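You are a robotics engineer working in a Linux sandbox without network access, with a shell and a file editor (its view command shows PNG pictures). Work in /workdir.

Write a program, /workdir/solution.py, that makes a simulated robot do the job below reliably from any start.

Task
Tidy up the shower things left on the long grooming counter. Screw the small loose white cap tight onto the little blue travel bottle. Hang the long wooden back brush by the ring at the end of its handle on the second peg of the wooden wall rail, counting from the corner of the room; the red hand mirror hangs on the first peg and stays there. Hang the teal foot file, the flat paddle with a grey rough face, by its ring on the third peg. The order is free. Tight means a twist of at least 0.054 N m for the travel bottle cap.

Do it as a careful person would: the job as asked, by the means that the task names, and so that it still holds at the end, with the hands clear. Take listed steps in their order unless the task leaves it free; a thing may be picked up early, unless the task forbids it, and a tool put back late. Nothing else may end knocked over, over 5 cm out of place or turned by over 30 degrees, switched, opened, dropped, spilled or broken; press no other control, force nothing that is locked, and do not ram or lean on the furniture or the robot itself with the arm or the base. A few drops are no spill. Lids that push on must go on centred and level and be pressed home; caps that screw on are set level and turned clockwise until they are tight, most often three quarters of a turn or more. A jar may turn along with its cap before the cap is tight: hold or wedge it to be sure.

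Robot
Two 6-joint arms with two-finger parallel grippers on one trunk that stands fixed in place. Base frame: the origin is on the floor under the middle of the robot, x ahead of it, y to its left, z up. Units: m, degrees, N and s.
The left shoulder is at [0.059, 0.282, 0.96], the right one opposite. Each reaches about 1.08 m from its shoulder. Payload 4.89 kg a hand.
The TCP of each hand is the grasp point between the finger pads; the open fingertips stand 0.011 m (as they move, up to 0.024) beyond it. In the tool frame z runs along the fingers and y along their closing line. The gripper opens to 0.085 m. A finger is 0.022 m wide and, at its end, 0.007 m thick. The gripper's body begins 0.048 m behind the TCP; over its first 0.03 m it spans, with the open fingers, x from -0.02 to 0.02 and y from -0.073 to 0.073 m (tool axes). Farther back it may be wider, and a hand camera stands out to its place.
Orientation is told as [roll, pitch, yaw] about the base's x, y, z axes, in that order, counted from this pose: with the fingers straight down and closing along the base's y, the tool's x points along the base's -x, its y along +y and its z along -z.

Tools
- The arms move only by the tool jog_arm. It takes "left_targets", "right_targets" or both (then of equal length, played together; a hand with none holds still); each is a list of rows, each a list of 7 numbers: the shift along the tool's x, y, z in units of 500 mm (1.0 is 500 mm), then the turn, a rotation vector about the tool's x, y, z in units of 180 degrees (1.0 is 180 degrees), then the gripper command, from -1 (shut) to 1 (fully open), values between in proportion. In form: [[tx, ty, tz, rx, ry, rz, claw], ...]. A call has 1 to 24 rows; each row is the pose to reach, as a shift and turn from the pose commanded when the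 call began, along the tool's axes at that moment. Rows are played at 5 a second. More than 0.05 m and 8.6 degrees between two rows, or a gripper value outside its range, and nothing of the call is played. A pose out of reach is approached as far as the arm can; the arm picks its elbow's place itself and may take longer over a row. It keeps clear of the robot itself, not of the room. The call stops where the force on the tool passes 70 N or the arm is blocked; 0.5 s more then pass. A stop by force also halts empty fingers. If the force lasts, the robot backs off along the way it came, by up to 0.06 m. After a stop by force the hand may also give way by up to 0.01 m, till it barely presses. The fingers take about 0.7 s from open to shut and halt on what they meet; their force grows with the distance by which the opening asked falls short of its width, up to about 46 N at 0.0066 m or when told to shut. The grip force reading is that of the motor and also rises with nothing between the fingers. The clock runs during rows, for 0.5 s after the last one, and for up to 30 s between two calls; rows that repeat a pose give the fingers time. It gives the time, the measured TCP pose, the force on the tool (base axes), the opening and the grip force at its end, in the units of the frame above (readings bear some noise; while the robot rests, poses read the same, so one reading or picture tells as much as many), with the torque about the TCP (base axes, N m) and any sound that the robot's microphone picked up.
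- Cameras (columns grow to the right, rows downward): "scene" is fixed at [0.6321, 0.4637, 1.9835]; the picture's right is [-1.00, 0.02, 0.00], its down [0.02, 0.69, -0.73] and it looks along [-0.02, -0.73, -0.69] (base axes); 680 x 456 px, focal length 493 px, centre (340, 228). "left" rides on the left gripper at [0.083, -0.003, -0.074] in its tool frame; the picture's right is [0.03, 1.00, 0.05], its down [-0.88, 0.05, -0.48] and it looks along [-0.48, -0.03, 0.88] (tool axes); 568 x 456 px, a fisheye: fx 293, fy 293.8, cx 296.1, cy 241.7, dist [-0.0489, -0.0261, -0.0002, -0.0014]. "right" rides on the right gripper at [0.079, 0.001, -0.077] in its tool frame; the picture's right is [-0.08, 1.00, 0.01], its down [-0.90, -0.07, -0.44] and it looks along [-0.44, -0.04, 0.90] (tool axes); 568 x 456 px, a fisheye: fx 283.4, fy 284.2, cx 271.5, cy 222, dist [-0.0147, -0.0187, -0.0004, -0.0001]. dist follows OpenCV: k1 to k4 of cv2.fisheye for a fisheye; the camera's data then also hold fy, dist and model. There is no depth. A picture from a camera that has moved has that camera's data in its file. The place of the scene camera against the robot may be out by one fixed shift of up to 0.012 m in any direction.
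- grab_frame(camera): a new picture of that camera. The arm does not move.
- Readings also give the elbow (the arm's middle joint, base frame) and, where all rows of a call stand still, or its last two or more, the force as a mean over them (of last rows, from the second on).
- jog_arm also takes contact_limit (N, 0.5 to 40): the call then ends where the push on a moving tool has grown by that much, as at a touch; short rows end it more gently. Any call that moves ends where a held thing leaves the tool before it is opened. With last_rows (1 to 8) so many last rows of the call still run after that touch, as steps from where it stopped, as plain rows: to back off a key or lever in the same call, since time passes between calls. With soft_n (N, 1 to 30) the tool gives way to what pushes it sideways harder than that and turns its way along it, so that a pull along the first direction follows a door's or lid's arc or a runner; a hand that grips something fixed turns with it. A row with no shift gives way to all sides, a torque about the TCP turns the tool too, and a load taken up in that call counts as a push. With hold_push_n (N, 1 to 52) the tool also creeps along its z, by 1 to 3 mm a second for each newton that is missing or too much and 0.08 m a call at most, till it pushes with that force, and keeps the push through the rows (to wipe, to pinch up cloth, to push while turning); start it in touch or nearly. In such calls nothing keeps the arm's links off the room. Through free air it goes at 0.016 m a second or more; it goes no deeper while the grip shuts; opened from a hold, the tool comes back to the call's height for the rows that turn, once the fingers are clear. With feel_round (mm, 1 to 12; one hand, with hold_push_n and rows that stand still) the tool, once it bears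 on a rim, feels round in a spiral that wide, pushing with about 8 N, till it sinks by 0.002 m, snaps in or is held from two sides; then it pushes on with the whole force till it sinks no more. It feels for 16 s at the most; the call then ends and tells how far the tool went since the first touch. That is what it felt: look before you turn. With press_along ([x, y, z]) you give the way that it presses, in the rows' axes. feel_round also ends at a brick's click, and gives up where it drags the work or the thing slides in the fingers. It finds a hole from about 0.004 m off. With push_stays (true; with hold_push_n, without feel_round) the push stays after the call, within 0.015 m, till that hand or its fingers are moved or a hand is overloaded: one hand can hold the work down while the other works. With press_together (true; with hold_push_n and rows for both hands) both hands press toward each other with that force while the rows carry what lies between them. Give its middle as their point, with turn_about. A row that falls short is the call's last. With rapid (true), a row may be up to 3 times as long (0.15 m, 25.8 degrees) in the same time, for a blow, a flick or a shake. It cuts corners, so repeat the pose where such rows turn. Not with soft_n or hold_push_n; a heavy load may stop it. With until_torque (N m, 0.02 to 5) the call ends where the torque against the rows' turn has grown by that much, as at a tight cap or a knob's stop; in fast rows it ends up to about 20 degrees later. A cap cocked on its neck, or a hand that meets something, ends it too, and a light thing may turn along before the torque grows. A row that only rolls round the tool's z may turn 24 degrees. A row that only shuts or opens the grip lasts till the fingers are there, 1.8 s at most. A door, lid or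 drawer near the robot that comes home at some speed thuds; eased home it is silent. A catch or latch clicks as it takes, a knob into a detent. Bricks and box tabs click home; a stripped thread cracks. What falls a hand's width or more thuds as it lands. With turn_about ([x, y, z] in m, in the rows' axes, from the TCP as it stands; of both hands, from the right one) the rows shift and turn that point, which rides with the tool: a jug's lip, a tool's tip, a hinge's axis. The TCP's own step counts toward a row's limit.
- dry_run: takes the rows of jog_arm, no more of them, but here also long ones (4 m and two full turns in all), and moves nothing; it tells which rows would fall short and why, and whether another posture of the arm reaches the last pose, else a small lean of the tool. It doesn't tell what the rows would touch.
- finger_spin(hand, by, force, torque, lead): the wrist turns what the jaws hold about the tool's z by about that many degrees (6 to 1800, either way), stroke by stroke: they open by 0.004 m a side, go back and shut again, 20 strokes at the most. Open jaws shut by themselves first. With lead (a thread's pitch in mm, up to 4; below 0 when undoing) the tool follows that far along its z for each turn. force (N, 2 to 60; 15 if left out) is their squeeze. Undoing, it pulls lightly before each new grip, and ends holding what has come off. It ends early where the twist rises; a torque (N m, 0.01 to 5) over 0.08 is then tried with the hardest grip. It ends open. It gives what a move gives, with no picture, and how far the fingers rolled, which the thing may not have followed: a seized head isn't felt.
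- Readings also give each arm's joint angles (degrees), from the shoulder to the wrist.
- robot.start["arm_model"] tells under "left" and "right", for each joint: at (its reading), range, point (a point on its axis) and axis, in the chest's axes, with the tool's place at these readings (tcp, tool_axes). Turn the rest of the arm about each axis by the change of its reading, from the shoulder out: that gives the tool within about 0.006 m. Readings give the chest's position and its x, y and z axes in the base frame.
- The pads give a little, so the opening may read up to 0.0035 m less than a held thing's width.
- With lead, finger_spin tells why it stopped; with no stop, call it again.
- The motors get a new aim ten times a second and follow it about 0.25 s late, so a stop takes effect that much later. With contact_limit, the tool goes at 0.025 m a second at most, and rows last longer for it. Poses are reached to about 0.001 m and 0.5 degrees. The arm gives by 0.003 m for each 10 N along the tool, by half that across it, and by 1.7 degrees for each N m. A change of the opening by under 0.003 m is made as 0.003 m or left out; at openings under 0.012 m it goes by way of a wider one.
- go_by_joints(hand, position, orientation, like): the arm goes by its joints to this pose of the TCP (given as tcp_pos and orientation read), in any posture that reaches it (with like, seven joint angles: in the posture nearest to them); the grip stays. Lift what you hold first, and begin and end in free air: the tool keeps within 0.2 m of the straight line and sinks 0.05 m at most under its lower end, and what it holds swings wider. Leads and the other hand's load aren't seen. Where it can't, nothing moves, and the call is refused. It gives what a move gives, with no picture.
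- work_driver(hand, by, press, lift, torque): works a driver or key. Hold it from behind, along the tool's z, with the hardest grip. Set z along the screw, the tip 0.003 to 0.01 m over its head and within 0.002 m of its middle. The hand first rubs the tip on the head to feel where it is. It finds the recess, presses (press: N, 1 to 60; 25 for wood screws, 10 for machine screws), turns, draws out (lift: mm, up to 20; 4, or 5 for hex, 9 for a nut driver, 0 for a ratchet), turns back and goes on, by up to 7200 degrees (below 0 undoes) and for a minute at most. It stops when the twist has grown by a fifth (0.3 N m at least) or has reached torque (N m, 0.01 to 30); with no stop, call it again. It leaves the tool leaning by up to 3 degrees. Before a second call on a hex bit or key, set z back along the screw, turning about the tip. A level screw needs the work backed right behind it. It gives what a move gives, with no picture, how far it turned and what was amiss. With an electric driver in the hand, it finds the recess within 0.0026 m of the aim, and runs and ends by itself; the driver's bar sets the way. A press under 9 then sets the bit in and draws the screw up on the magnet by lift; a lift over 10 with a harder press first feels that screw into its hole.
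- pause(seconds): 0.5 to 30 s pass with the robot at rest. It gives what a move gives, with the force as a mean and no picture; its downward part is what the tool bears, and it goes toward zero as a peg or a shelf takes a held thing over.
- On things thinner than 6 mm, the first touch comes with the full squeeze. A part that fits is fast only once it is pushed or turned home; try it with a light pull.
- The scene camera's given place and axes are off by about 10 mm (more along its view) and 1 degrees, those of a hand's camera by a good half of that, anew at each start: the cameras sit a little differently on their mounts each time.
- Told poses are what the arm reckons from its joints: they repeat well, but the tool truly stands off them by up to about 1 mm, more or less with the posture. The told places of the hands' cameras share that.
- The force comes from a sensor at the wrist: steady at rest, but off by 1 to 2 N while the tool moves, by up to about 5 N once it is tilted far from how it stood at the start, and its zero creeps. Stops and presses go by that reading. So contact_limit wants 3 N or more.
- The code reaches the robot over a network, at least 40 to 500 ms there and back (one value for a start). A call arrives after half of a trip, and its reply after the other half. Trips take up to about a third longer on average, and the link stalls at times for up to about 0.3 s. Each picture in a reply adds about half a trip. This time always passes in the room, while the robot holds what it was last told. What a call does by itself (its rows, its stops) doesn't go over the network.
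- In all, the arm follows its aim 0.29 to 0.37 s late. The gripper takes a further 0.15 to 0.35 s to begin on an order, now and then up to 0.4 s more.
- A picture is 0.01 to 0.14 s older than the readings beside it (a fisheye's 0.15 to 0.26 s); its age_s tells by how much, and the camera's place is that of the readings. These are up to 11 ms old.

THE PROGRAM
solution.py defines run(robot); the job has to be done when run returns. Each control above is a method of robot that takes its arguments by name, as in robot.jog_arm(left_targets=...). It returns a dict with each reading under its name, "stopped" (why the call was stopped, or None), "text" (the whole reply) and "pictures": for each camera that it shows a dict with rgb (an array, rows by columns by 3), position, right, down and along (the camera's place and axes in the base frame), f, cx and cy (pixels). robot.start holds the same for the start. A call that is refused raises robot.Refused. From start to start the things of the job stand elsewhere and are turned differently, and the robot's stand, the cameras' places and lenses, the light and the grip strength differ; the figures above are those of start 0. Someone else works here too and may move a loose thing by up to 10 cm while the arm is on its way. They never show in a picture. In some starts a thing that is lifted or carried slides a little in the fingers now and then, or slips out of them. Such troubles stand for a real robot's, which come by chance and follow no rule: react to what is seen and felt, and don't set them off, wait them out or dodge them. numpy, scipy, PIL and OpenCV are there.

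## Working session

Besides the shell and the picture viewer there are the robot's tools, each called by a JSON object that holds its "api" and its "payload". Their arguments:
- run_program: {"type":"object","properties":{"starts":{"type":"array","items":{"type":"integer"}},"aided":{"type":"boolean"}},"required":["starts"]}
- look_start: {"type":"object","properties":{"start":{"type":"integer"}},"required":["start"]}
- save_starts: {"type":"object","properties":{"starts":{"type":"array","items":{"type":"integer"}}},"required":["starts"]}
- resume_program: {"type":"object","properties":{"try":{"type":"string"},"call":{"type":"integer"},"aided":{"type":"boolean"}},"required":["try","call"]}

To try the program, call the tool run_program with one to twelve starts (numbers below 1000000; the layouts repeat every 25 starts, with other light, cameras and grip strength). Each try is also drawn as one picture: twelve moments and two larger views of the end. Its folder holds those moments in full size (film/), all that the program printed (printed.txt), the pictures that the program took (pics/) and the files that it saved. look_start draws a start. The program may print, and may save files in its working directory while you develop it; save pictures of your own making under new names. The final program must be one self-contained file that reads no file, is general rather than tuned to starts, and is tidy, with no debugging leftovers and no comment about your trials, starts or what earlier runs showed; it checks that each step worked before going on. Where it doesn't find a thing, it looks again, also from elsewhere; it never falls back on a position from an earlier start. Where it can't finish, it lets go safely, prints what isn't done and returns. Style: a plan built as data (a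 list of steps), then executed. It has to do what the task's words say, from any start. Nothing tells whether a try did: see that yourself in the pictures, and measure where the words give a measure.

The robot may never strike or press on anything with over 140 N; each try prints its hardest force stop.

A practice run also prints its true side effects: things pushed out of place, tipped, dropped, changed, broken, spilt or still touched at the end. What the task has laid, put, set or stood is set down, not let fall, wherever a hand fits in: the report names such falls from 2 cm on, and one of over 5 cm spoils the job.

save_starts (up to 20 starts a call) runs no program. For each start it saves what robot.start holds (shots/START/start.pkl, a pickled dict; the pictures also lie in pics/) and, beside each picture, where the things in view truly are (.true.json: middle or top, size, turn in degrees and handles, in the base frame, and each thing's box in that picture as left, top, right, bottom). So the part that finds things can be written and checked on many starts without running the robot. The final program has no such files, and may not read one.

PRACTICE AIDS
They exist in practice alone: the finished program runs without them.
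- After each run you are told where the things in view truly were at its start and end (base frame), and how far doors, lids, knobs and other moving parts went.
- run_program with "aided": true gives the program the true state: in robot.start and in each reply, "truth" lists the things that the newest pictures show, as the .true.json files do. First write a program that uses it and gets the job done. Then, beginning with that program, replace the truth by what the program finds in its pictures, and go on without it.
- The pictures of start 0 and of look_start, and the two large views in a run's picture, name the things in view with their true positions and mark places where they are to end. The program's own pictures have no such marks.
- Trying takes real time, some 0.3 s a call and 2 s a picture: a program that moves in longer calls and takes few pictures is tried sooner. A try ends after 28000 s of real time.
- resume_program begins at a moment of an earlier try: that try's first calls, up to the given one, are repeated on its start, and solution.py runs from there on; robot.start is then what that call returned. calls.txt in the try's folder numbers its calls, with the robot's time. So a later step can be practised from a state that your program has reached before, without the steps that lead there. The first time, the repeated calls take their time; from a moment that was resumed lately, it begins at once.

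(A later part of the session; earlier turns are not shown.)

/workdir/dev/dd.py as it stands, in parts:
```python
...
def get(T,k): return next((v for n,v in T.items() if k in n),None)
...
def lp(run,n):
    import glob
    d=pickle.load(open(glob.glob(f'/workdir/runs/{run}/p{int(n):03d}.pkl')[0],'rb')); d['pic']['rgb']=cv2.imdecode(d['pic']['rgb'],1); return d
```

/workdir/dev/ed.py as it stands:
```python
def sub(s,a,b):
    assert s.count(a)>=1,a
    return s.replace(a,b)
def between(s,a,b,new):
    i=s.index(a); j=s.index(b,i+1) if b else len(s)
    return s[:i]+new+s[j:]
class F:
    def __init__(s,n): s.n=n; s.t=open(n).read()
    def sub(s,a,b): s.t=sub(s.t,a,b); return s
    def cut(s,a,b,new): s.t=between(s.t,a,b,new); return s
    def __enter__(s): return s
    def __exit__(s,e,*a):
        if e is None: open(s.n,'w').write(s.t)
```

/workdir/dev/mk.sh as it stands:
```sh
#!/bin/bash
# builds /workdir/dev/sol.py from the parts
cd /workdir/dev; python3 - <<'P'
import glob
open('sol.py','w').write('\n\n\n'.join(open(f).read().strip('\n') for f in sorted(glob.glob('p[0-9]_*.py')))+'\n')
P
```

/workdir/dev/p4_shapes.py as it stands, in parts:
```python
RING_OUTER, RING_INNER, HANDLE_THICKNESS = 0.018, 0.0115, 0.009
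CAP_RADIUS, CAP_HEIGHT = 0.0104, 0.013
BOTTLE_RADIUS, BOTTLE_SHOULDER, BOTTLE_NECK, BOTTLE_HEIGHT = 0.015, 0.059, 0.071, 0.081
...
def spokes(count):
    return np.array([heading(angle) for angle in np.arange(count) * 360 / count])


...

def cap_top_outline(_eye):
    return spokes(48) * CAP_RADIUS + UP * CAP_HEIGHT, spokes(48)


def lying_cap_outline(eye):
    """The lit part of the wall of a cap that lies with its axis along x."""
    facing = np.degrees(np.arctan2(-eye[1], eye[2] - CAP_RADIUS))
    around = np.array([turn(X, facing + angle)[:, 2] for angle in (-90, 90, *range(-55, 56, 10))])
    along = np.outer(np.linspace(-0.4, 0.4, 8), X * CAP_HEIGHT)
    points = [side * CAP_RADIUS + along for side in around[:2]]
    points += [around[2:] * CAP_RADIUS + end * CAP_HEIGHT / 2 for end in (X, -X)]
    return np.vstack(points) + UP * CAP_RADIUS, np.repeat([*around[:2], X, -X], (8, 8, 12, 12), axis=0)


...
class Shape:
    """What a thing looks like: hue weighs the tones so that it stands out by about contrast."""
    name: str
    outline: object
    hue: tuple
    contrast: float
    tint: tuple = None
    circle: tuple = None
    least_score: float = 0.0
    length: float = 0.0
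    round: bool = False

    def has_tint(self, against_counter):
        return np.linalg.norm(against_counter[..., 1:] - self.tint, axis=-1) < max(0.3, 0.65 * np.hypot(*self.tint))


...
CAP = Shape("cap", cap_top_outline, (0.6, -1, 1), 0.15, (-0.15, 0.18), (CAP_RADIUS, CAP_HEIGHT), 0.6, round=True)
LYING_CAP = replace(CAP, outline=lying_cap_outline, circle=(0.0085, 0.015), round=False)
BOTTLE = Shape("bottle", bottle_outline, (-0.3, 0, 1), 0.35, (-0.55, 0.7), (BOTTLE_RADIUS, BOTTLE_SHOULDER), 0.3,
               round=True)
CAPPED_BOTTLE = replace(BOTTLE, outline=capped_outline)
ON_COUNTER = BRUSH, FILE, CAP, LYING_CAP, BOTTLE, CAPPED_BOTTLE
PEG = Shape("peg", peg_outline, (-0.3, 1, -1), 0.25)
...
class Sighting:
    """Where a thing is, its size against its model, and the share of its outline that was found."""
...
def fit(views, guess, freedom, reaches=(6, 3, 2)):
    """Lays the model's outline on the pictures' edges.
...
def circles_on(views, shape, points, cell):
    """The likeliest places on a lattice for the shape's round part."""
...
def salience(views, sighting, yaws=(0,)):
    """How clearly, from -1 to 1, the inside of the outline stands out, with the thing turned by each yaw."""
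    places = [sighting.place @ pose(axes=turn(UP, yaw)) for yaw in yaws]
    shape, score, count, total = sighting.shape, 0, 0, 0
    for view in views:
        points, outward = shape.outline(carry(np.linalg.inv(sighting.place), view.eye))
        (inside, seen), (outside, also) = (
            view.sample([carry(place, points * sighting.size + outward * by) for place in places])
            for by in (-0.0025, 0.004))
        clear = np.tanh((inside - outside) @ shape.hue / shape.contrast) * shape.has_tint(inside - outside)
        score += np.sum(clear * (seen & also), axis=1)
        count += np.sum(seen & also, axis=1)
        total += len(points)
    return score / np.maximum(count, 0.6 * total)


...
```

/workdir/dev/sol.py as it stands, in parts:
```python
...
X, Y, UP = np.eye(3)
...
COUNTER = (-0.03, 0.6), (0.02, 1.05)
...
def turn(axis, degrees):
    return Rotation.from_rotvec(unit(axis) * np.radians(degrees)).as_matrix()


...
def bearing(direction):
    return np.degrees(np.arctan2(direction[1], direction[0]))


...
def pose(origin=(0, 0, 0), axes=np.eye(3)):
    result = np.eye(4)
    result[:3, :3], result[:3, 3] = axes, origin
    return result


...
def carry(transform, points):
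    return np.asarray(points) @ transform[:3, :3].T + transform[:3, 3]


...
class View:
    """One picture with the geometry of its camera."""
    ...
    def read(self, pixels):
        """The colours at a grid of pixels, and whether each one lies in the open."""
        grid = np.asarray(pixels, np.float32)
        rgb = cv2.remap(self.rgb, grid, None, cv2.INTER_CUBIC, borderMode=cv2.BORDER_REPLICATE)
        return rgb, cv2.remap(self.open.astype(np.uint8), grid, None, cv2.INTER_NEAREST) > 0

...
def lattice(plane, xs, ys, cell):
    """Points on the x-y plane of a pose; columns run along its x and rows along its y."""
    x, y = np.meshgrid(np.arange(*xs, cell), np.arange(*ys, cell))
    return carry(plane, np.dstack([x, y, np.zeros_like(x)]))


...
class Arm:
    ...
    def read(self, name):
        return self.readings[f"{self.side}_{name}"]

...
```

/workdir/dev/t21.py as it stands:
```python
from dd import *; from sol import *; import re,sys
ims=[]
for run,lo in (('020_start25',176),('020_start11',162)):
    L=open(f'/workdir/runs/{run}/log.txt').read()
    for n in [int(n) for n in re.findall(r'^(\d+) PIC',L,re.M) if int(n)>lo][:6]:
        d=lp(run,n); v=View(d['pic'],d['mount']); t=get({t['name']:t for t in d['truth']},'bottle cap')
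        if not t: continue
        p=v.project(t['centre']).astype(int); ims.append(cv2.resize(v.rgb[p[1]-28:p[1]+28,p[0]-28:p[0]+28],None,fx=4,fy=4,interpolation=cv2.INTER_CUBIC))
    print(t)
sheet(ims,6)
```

```bash
cd /workdir/runs; c(){ sed 's/; the commanded.*//; s/ (right hand)//; s/ *TRUE/  T/; s/ q6.* w / w /' | cut -c1-170; }
for s in 8 13; do echo == $s; sed -n '/inspect_cap/,$p' 021_start$s/log.txt | grep -E 'tip_cap|set_down|TRUE ottle|hollow|cap\*? \[|!!!!|None' | grep -v PIC | head -38 | c; done; grep -B6 '!!!!.*met some' 021_start13/log.txt | c
```

```text
== 8
   = find_on_counter cap [704.6, 83.0, 862.0] yaw 0.0 size 1.002 support 0.98 in hand [1.3, 0.4, 124.7] 0.2s
   = best_fit cap [704.7, 82.4, 861.1] yaw 0.0 size 1.002 support 0.99 in hand [1.0, 0.6, 126.0] 0.0s
   = hollowness 0.0105764195
   = hollowness 0.006844786
!!!! cap True [-0. -0. -1.]
131 222.0 tip_cap>pick_cap>travel r  [704.6, 82.3, 986.7] w 0.036 0.0 
132 223.2 tip_cap>pick_cap>take r  [704.2, 82.4, 936.6] w 0.036 0.1 
   = fit cap [704.5, 81.9, 862.0] yaw 0.0 size 0.994 support 1.00 in hand [0.2, 0.3, 74.8] 0.0s
135 225.2 tip_cap>pick_cap>take r  [704.5, 82.3, 922.7] w 0.036 0.0 
136 227.7 tip_cap>pick_cap>take r {'contact_limit': 5} [704.9, 82.4, 886.1] w 0.036 0.0 
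138 232.0 tip_cap>pick_cap>rise r  [704.4, 82.5, 1006.9] w 0.0208 84.8 
  T ottle cap [704.0, 82.0, 989.0] (7.0, 0) in hand [0.0, 0.5, 17.9]
139 233.7 _tumble>tip_cap>travel r  [739.1, -26.3, 987.4] w 0.0208 84.7 
  T ottle cap [739.0, -26.0, 970.0] (7.0, 1) in hand [-0.3, -0.2, 17.4]
140 237.7 _tumble>tip_cap>set_down r {'contact_limit': 5} [739.4, -26.0, 902.9] w 0.0208 84.6 
  T ottle cap [739.0, -26.0, 885.0] (7.0, 1) in hand [-0.4, 0.2, 17.9]
141 240.1 _tumble>tip_cap>set_down r {'contact_limit': 3} [738.9, -26.0, 886.2] w 0.0208 84.7 
  T ottle cap [739.0, -26.0, 868.0] (7.0, 1) in hand [0.1, 0.0, 18.2]
142 241.4 set_down>let_go>grip r  [738.7, -25.9, 885.2] w 0.0372 0.1 
  T ottle cap [739.0, -26.0, 868.0] (7.0, 0) in hand [0.4, 0.0, 17.2]
143 244.2 tip_cap>set_down>rise r  [737.9, -25.8, 1006.5] w 0.0372 0.0 
   = find_on_counter cap [738.2, -25.9, 862.0] yaw 0.0 size 0.987 support 0.99 in hand [-121.2, 71.1, 169.9] 0.6s
   = find_on_counter cap [738.4, -25.4, 862.0] yaw 0.0 size 1.000 support 0.98 in hand [0.7, 1.4, 125.1] 0.3s
   = best_fit cap [738.6, -25.7, 861.7] yaw 0.0 size 0.999 support 0.98 in hand [-0.1, 0.0, 125.7] 0.0s
   = hollowness 0.010100657
   = hollowness 0.008341306
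!!!! cap True [-0. -0. -1.]
   = find_on_counter cap [738.2, -25.9, 862.0] yaw 0.0 size 0.987 support 0.99 in hand [-0.4, 0.5, 125.4] 0.6s
   = find_on_counter cap [738.4, -25.4, 862.0] yaw 0.0 size 1.003 support 1.00 in hand [-0.2, 1.1, 125.2] 0.3s
   = best_fit cap [738.7, -25.6, 861.1] yaw 0.0 size 1.001 support 0.97 in hand [0.0, -0.1, 125.8] 0.0s
   = hollowness 0.010054701
   = hollowness 0.0074352715
   = fit cap [738.4, -26.1, 862.0] yaw 0.0 size 0.992 support 1.00 in hand [-0.4, 0.9, 75.2] 0.0s
  T ottle cap [739.0, -26.0, 989.0] (7.0, 0) in hand [0.3, -0.1, 18.1]
  T ottle cap [642.0, 215.0, 987.0] (34.0, 0) in hand [-0.0, 0.3, 19.0]
  T ottle cap [642.0, 215.0, 988.0] (34.0, 0) in hand [-0.1, 0.0, 18.1]
  T ottle cap [642.0, 215.0, 987.0] (34.0, 0) in hand [-0.2, -0.0, 19.0]
  T ottle cap [642.0, 215.0, 988.0] (34.0, 0) in hand [0.1, 0.1, 18.1]
== 13
   = find_on_counter cap [746.8, -140.3, 857.6] yaw 0.0 size 1.003 support 0.96 in hand [0.4, 0.8, 124.5] 0.4s
   = best_fit cap [746.5, -140.4, 856.9] yaw 0.0 size 1.001 support 0.99 in hand [-0.5, 0.4, 124.9] 0.0s
   = hollowness 0.011605267
   = hollowness 0.011547841
!!!! cap True [-0. -0. -1.]
154 280.2 _tumble>tip_cap>travel r  [777.1, -251.7, 1058.0] w 0.0364 0.1 
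155 285.3 _tumble>tip_cap>travel r  [754.1, -166.6, 981.3] w 0.0364 0.1 
156 287.4 _tumble>tip_cap>travel r  [746.4, -153.1, 982.5] w 0.0364 0.1 
157 288.8 _tumble>tip_cap>take r  [745.9, -152.0, 931.2] w 0.0364 0.0 
   = fit cap [746.4, -141.0, 857.6] yaw 0.0 size 0.997 support 0.92 in hand [-52.6, 0.3, 52.9] 0.0s
160 291.4 _tumble>tip_cap>take r  [746.4, -153.0, 916.6] w 0.0364 0.1 
161 294.0 _tumble>tip_cap>take r {'contact_limit': 5} [746.8, -153.1, 882.2] w 0.0364 0.2 
162 295.7 tip_cap>take>grip r  [746.8, -153.1, 882.2] w 0.0208 84.7 
163 296.9 _tumble>tip_cap r  [746.8, -152.9, 901.2] w 0.0208 84.8 
  T ottle cap [747.0, -140.0, 882.0] (3.0, 0) in hand [-7.6, 0.2, 21.9]
164 301.5 _tumble>tip_cap r  [746.3, -122.6, 907.0] w 0.0208 84.5 
  T ottle cap [747.0, -142.0, 893.0] (0.0, 90) in hand [-7.1, 0.8, 22.9]
165 302.6 _tumble>tip_cap>set_down r {'contact_limit': 5} [746.9, -123.9, 901.2] w 0.0208 84.8 
  T ottle cap [747.0, -143.0, 888.0] (-1.0, 90) in hand [-7.3, 0.2, 22.0]
166 305.2 _tumble>tip_cap>set_down r {'contact_limit': 3} [746.4, -122.8, 883.8] w 0.0208 85.2 
  T ottle cap [747.0, -142.0, 870.0] (0.0, 90) in hand [-7.1, 0.6, 22.6]
167 306.6 set_down>let_go>grip r  [746.3, -122.7, 884.2] w 0.0364 0.0 
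  T ottle cap [746.0, -144.0, 866.0] (2.0, 85) in hand [-6.0, -0.4, 27.4]
168 309.5 tip_cap>set_down>rise r  [746.3, -122.3, 1002.7] w 0.0364 0.0 
   = find_on_counter cap* [745.6, -144.2, 857.6] yaw 91.0 size 0.948 support 0.87 in hand [-210.0, 110.2, 144.5] 1.5s
   = find_on_counter cap* [745.5, -143.8, 857.6] yaw -88.3 size 1.009 support 0.95 in hand [0.5, 0.2, 125.6] 0.3s
   = find_on_counter cap* [745.7, -143.7, 857.6] yaw -88.1 size 1.008 support 0.92 in hand [-0.5, 0.0, 124.5] 0.4s
   = best_fit cap* [745.5, -144.5, 855.6] yaw -88.5 size 1.005 support 0.90 in hand [-60.9, -0.9, 126.9] 0.0s
   = hollowness 0.30104035
   = hollowness 0.054664537
!!!! cap False [ 0.03 -1.    0.  ]
194 360.1 _tumble>tip_cap>travel r  [774.1, -218.0, 1042.3] w 0.0364 0.0 
195 362.0 _tumble>tip_cap>travel r  [777.7, -251.3, 1058.1] w 0.0364 0.1 
196 366.8 _tumble>tip_cap>travel r  [751.5, -172.4, 982.3] w 0.0364 0.1 
197 368.9 _tumble>tip_cap>travel r  [745.8, -159.2, 981.2] w 0.0364 0.1 
198 370.3 _tumble>tip_cap>take r  [745.2, -160.3, 931.3] w 0.0364 0.1 
   = fit cap* [745.8, -145.0, 857.6] yaw -88.6 size 1.010 support 0.92 in hand [-49.5, 1.4, 57.0] 0.0s
201 372.8 _tumble>tip_cap>take r  [746.8, -160.1, 916.9] w 0.0364 0.1 
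86 PIC pick_by_handle>take>confirm
   = fit foot file [686.2, -343.4, 862.1] yaw 120.3 size 0.991 support 0.86 in hand [60.3, -0.3, 70.0] 0.0s
87 160.4 hang>pick_by_handle>take r  [716.9, -396.0, 916.8] w 0.0364 0.0 
  T foot file [735.0, -474.0, 861.0] (-63.0, 0) in hand [-76.5, -23.3, 55.9]
88 163.1 hang>pick_by_handle>take r {'contact_limit': 5} [717.3, -395.5, 888.3] w 0.0364 0.1 stopped in row 9: the force on the tool changed by as much as was asked
  T foot file [737.0, -493.0, 861.0] (-64.0, 0) in hand [-94.1, -32.1, 27.4]
!!!! hang the foot file: the fingers met something beside the foot file
```

```bash
cd /workdir/dev && grep 'TRUE ottle' ../runs/021_start13/log.txt | tail -3; grep -c 'follow$' ../runs/021_start13/log.txt; sed -n '/^20[5-9] /,$p' ../runs/021_start13/log.txt | grep '= find' | head -4 | cut -c1-120; sed -i "s/for run,lo in .*/for run,lo in (('021_start13',206),('021_start13',232)):/" t21.py && python3 t21.py
```

```text
      TRUE ottle cap [746.0, -148.0, 885.0] (2.0, 175) in hand [-2.6, 0.1, 23.4]
      TRUE ottle cap [746.0, -146.0, 867.0] (1.0, 175) in hand [-2.2, 0.4, 23.2]
      TRUE ottle cap [746.0, -146.0, 863.0] (1.0, 180) in hand [0.1, 0.3, 26.3]
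6
   = find_on_counter None
   = find_on_counter bottle [849.9, -88.3, 857.6] yaw 0.0 size 0.981 support 0.98 in hand [-256.8, -19.3, 176.8] 0.5s
   = find_on_counter None
   = find_on_counter bottle [849.8, -88.1, 857.6] yaw 0.0 size 0.988 support 0.98 in hand [-286.1, -11.5, 178.1] 0.4s
{'name': 'travel bottle cap', 'centre': [0.746, -0.146, 0.863], 'size': [0.021, 0.02, 0.014], 'yaw': 1.0, 'tilt': 180, 'foot_top_z': [0.856, 0.87]}
{'name': 'travel bottle cap', 'centre': [0.746, -0.146, 0.863], 'size': [0.021, 0.02, 0.014], 'yaw': 1.0, 'tilt': 180, 'foot_top_z': [0.856, 0.87]}
```

View /workdir/pics/z.png

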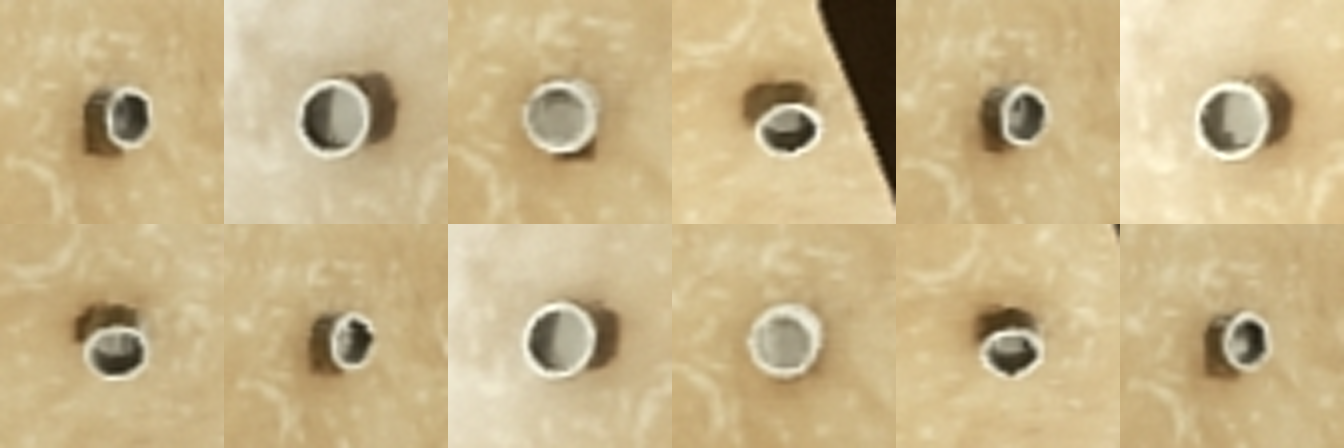

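```bash
cd /workdir/dev && python3 - <<'P'
from ed import F
with F('p4_shapes.py') as f:
    f.sub("BOTTLE = Shape(",'''UPTURNED_CAP = replace(CAP, outline=lambda eye: cap_top_outline(eye, CAP_INNER), hue=(-1, -1, 1),
                       circle=(CAP_INNER, CAP_HEIGHT))
BOTTLE = Shape(''')
    f.sub('''def cap_top_outline(_eye):
    return spokes(48) * CAP_RADIUS''','''def cap_top_outline(_eye, radius=CAP_RADIUS):
    return spokes(48) * radius''')
    f.sub("CAP_RADIUS, CAP_HEIGHT = 0.0104, 0.013","CAP_RADIUS, CAP_INNER, CAP_HEIGHT = 0.0104, 0.0083, 0.013")
    f.sub("CAP, LYING_CAP, B","CAP, LYING_CAP, UPTURNED_CAP, B")
P
./mk.sh; nproc; cat > t22.py <<'E'
from dd import *; from sol import *; import glob,re,sys
from multiprocessing import Pool
def cands(vs,shape,room):
    for spot in circles_on(vs, shape, lattice(room, *COUNTER, 0.002), 0.002):
        g=Sighting(shape,pose(spot))
        if not shape.round: g.place[:3,:3]=turn(UP,np.argmax(salience(vs,g,range(180))))
        f=fit(vs,g,(0.01,0.01,0,0,0,0 if shape.round else 8,0.02))
        if abs(f.size-1)<0.15: yield f.support*salience(vs,f)[0],f
def job(run):
    L=open(f'/workdir/runs/{run}/log.txt').read(); out=[]
    ns=[int(n) for n in re.findall(r'^(\d+) PIC \S*survey',L,re.M)][4:]; fs=[int(n) for n in re.findall(r'^(\d+) PIC \S*_cap>follow',L,re.M)]
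    last=None
    for g in [ns[i:i+4] for i in range(0,len(ns),4)]+[[n] for n in fs]:
        ds=[lp(run,n) for n in g]; vs=[View(d['pic'],d['mount']) for d in ds]; t=get({t['name']:t for d in ds for t in d['truth']},'bottle cap'); room=ds[0]['room']
        if not t or t['centre'][2]-room[2,3]>0.02: continue
        k=round(t['tilt']/90)
        if (k,len(g))==last: continue
        last=k,len(g); tr=[0,0,0]; fa=[(0,None)]*3
        for i,s in enumerate((CAP,LYING_CAP,UPTURNED_CAP)):
            for sc,f in cands(vs,s,room):
                if np.linalg.norm((f.point-t['centre'])[:2])<0.012: tr[i]=max(tr[i],sc)
                elif len(g)>1 or np.linalg.norm((f.point-t['centre'])[:2])<0.14: fa[i]=max(fa[i],(sc,carry(np.linalg.inv(room),f.point)[:2].round(2).tolist()),key=lambda x:x[0])
        out.append((run,g[0],len(g),k,tr,fa))
    return out
R=sum(Pool(4).map(job,[r.split('/')[-1] for r in sorted(glob.glob('/workdir/runs/'+sys.argv[1]))]),[])
np.set_printoptions(precision=2)
for n in (4,1):
    for k in range(3):
        S=[r for r in R if r[2]==n and r[3]==k]
        if S: a=np.array([r[4] for r in S]); print('views',n,'state',k,len(S),'own',np.sort(a[:,k])[:8],'max',a.max(0),'wrong',[r[:2] for r in S if np.argmax(r[4])!=k])
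    for i in range(3): print(' false',i,[(round(float(r[5][i][0]),2),r[5][i][1]) for r in sorted([r for r in R if r[2]==n],key=lambda r:-r[5][i][0])[:4]])
E
OMP_NUM_THREADS=1 python3 t22.py '02[01]_*'
```

```text
2
views 4 state 0 15 own [0.87 0.93 0.94 0.95 0.97 0.97 0.97 0.98] max [1.   0.48 0.  ] wrong []
views 4 state 1 3 own [0.69 0.75 0.94] max [0.67 0.94 0.  ] wrong []
views 4 state 2 1 own [0.44] max [0.19 0.   0.44] wrong []
 false 0 [(0.37, [0.54, 0.64]), (0.34, [0.53, 0.63]), (0.32, [0.54, 0.63]), (0.32, [0.54, 0.64])]
 false 1 [(0.54, [0.49, 0.2]), (0.44, [0.48, 0.38]), (0.43, [0.47, 0.19]), (0.36, [0.19, 0.62])]
 false 2 [(0.53, [0.3, 0.2]), (0.52, [0.31, 0.16]), (0.48, [0.32, 0.31]), (0.43, [0.3, 0.17])]
views 1 state 0 15 own [0.87 0.93 0.94 0.94 0.95 0.95 0.95 0.95] max [1.   0.57 0.  ] wrong []
views 1 state 1 3 own [0.32 0.8  1.  ] max [0.71 1.   0.  ] wrong [('021_start13', 183)]
 false 0 [(0.31, [0.04, 0.69]), (0.29, [0.18, 0.54]), (0.29, [0.19, 0.61]), (0.27, [0.19, 0.61])]
 false 1 [(0.7, [0.17, 0.53]), (0.53, [0.17, 0.54]), (0.5, [0.18, 0.54]), (0.41, [0.11, 0.5])]
 false 2 [(0.69, [0.11, 0.49]), (0.63, [0.24, 0.4]), (0.45, [0.16, 0.54]), (0.44, [0.18, 0.55])]
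```

```bash
cd /workdir/dev && python3 - <<'P'
from ed import F
with F('p4_shapes.py') as f:
    f.cut("UPTURNED_CAP = ","BOTTLE = Shape(",'''UPTURNED_CAP = replace(CAP, outline=cap_rim_outline, hue=(0.3, -0.7, 0.7), contrast=0.05, least_score=0.45, inset=0.001)
''')
    f.cut("def cap_top_outline","def lying",'''def cap_top_outline(_eye):
    return spokes(48) * CAP_RADIUS + UP * CAP_HEIGHT, spokes(48)


def cap_rim_outline(_eye):
    around = spokes(32)
    return np.vstack([around * CAP_RADIUS, around * CAP_INNER]) + UP * CAP_HEIGHT, np.vstack([around, -around])


''')
    f.sub("    round: bool = False\n","    round: bool = False\n    inset: float = 0.0025\n").sub("(-0.0025, 0.004)","(-shape.inset, 0.004)")
P
./mk.sh; OMP_NUM_THREADS=1 python3 t22.py '02[01]_*'; python3 - <<'P'
from dd import *; from sol import *
d=lp('021_start13',183); v=View(d['pic'],d['mount']); t=get({t['name']:t for t in d['truth']},'bottle cap'); print(d['who'],t)
print((circles_on([v],LYING_CAP,lattice(d['room'],*COUNTER,0.002),0.002)-t['centre'])*1000)
P
```

```text
views 4 state 0 15 own [0.87 0.93 0.94 0.95 0.97 0.97 0.97 0.98] max [1.   0.48 0.19] wrong []
views 4 state 1 3 own [0.69 0.75 0.94] max [0.67 0.94 0.07] wrong []
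views 4 state 2 1 own [0.96] max [0.19 0.   0.96] wrong []
 false 0 [(0.37, [0.54, 0.64]), (0.34, [0.53, 0.63]), (0.32, [0.54, 0.63]), (0.32, [0.54, 0.64])]
 false 1 [(0.54, [0.49, 0.2]), (0.44, [0.48, 0.38]), (0.43, [0.47, 0.19]), (0.36, [0.19, 0.62])]
 false 2 [(0.21, [0.53, 0.14]), (0.11, [0.19, 0.62]), (0.1, [0.19, 0.63]), (0.1, [0.43, 0.39])]
views 1 state 0 15 own [0.87 0.93 0.94 0.94 0.95 0.95 0.95 0.95] max [1.   0.57 0.28] wrong []
views 1 state 1 3 own [0.32 0.8  1.  ] max [0.71 1.   0.08] wrong [('021_start13', 183)]
 false 0 [(0.31, [0.04, 0.69]), (0.29, [0.18, 0.54]), (0.29, [0.19, 0.61]), (0.27, [0.19, 0.61])]
 false 1 [(0.7, [0.17, 0.53]), (0.53, [0.17, 0.54]), (0.5, [0.18, 0.54]), (0.41, [0.11, 0.5])]
 false 2 [(0.2, [0.03, 0.5]), (0.2, [0.09, 0.62]), (0.2, [0.03, 0.5]), (0.19, [0.04, 0.5])]
_tumble>inspect_cap>follow {'name': 'travel bottle cap', 'centre': [0.746, -0.144, 0.866], 'size': [0.021, 0.02, 0.014], 'yaw': 2.0, 'tilt': 85, 'foot_top_z': [0.855, 0.876]}
[[  -1.5    0.    -8.4]
 [-116.4  -41.    -8.4]
 [  89.    60.4   -8.4]
 [-116.5   39.    -8.4]
 [   9.4  118.4   -8.4]]
```

```bash
cd /workdir/dev && python3 - <<'P'
from dd import *; from sol import *
np.set_printoptions(precision=2)
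d=lp('021_start13',183); v=View(d['pic'],d['mount'])
spot=circles_on([v],LYING_CAP,lattice(d['room'],*COUNTER,0.002),0.002)[0]
print(salience([v],Sighting(LYING_CAP,pose(spot)),range(0,180,15)))
for y in range(0,180,30):
    f=fit([v],Sighting(LYING_CAP,pose(spot,turn(UP,y))),(0.01,0.01,0,0,0,8,0.02)); print(y,round(bearing(f.place[:3,0])),round(f.support,2),salience([v],f),end='; ')
P
```

```text
[0.87 0.97 0.98 0.99 0.96 0.97 0.99 0.98 0.95 0.89 0.88 0.83]
0 -4 0.68 [0.74]; 30 22 0.41 [0.97]; 60 73 0.49 [0.99]; 90 91 0.95 [0.99]; 120 96 0.87 [0.99]; 150 167 0.65 [0.8]; 
```

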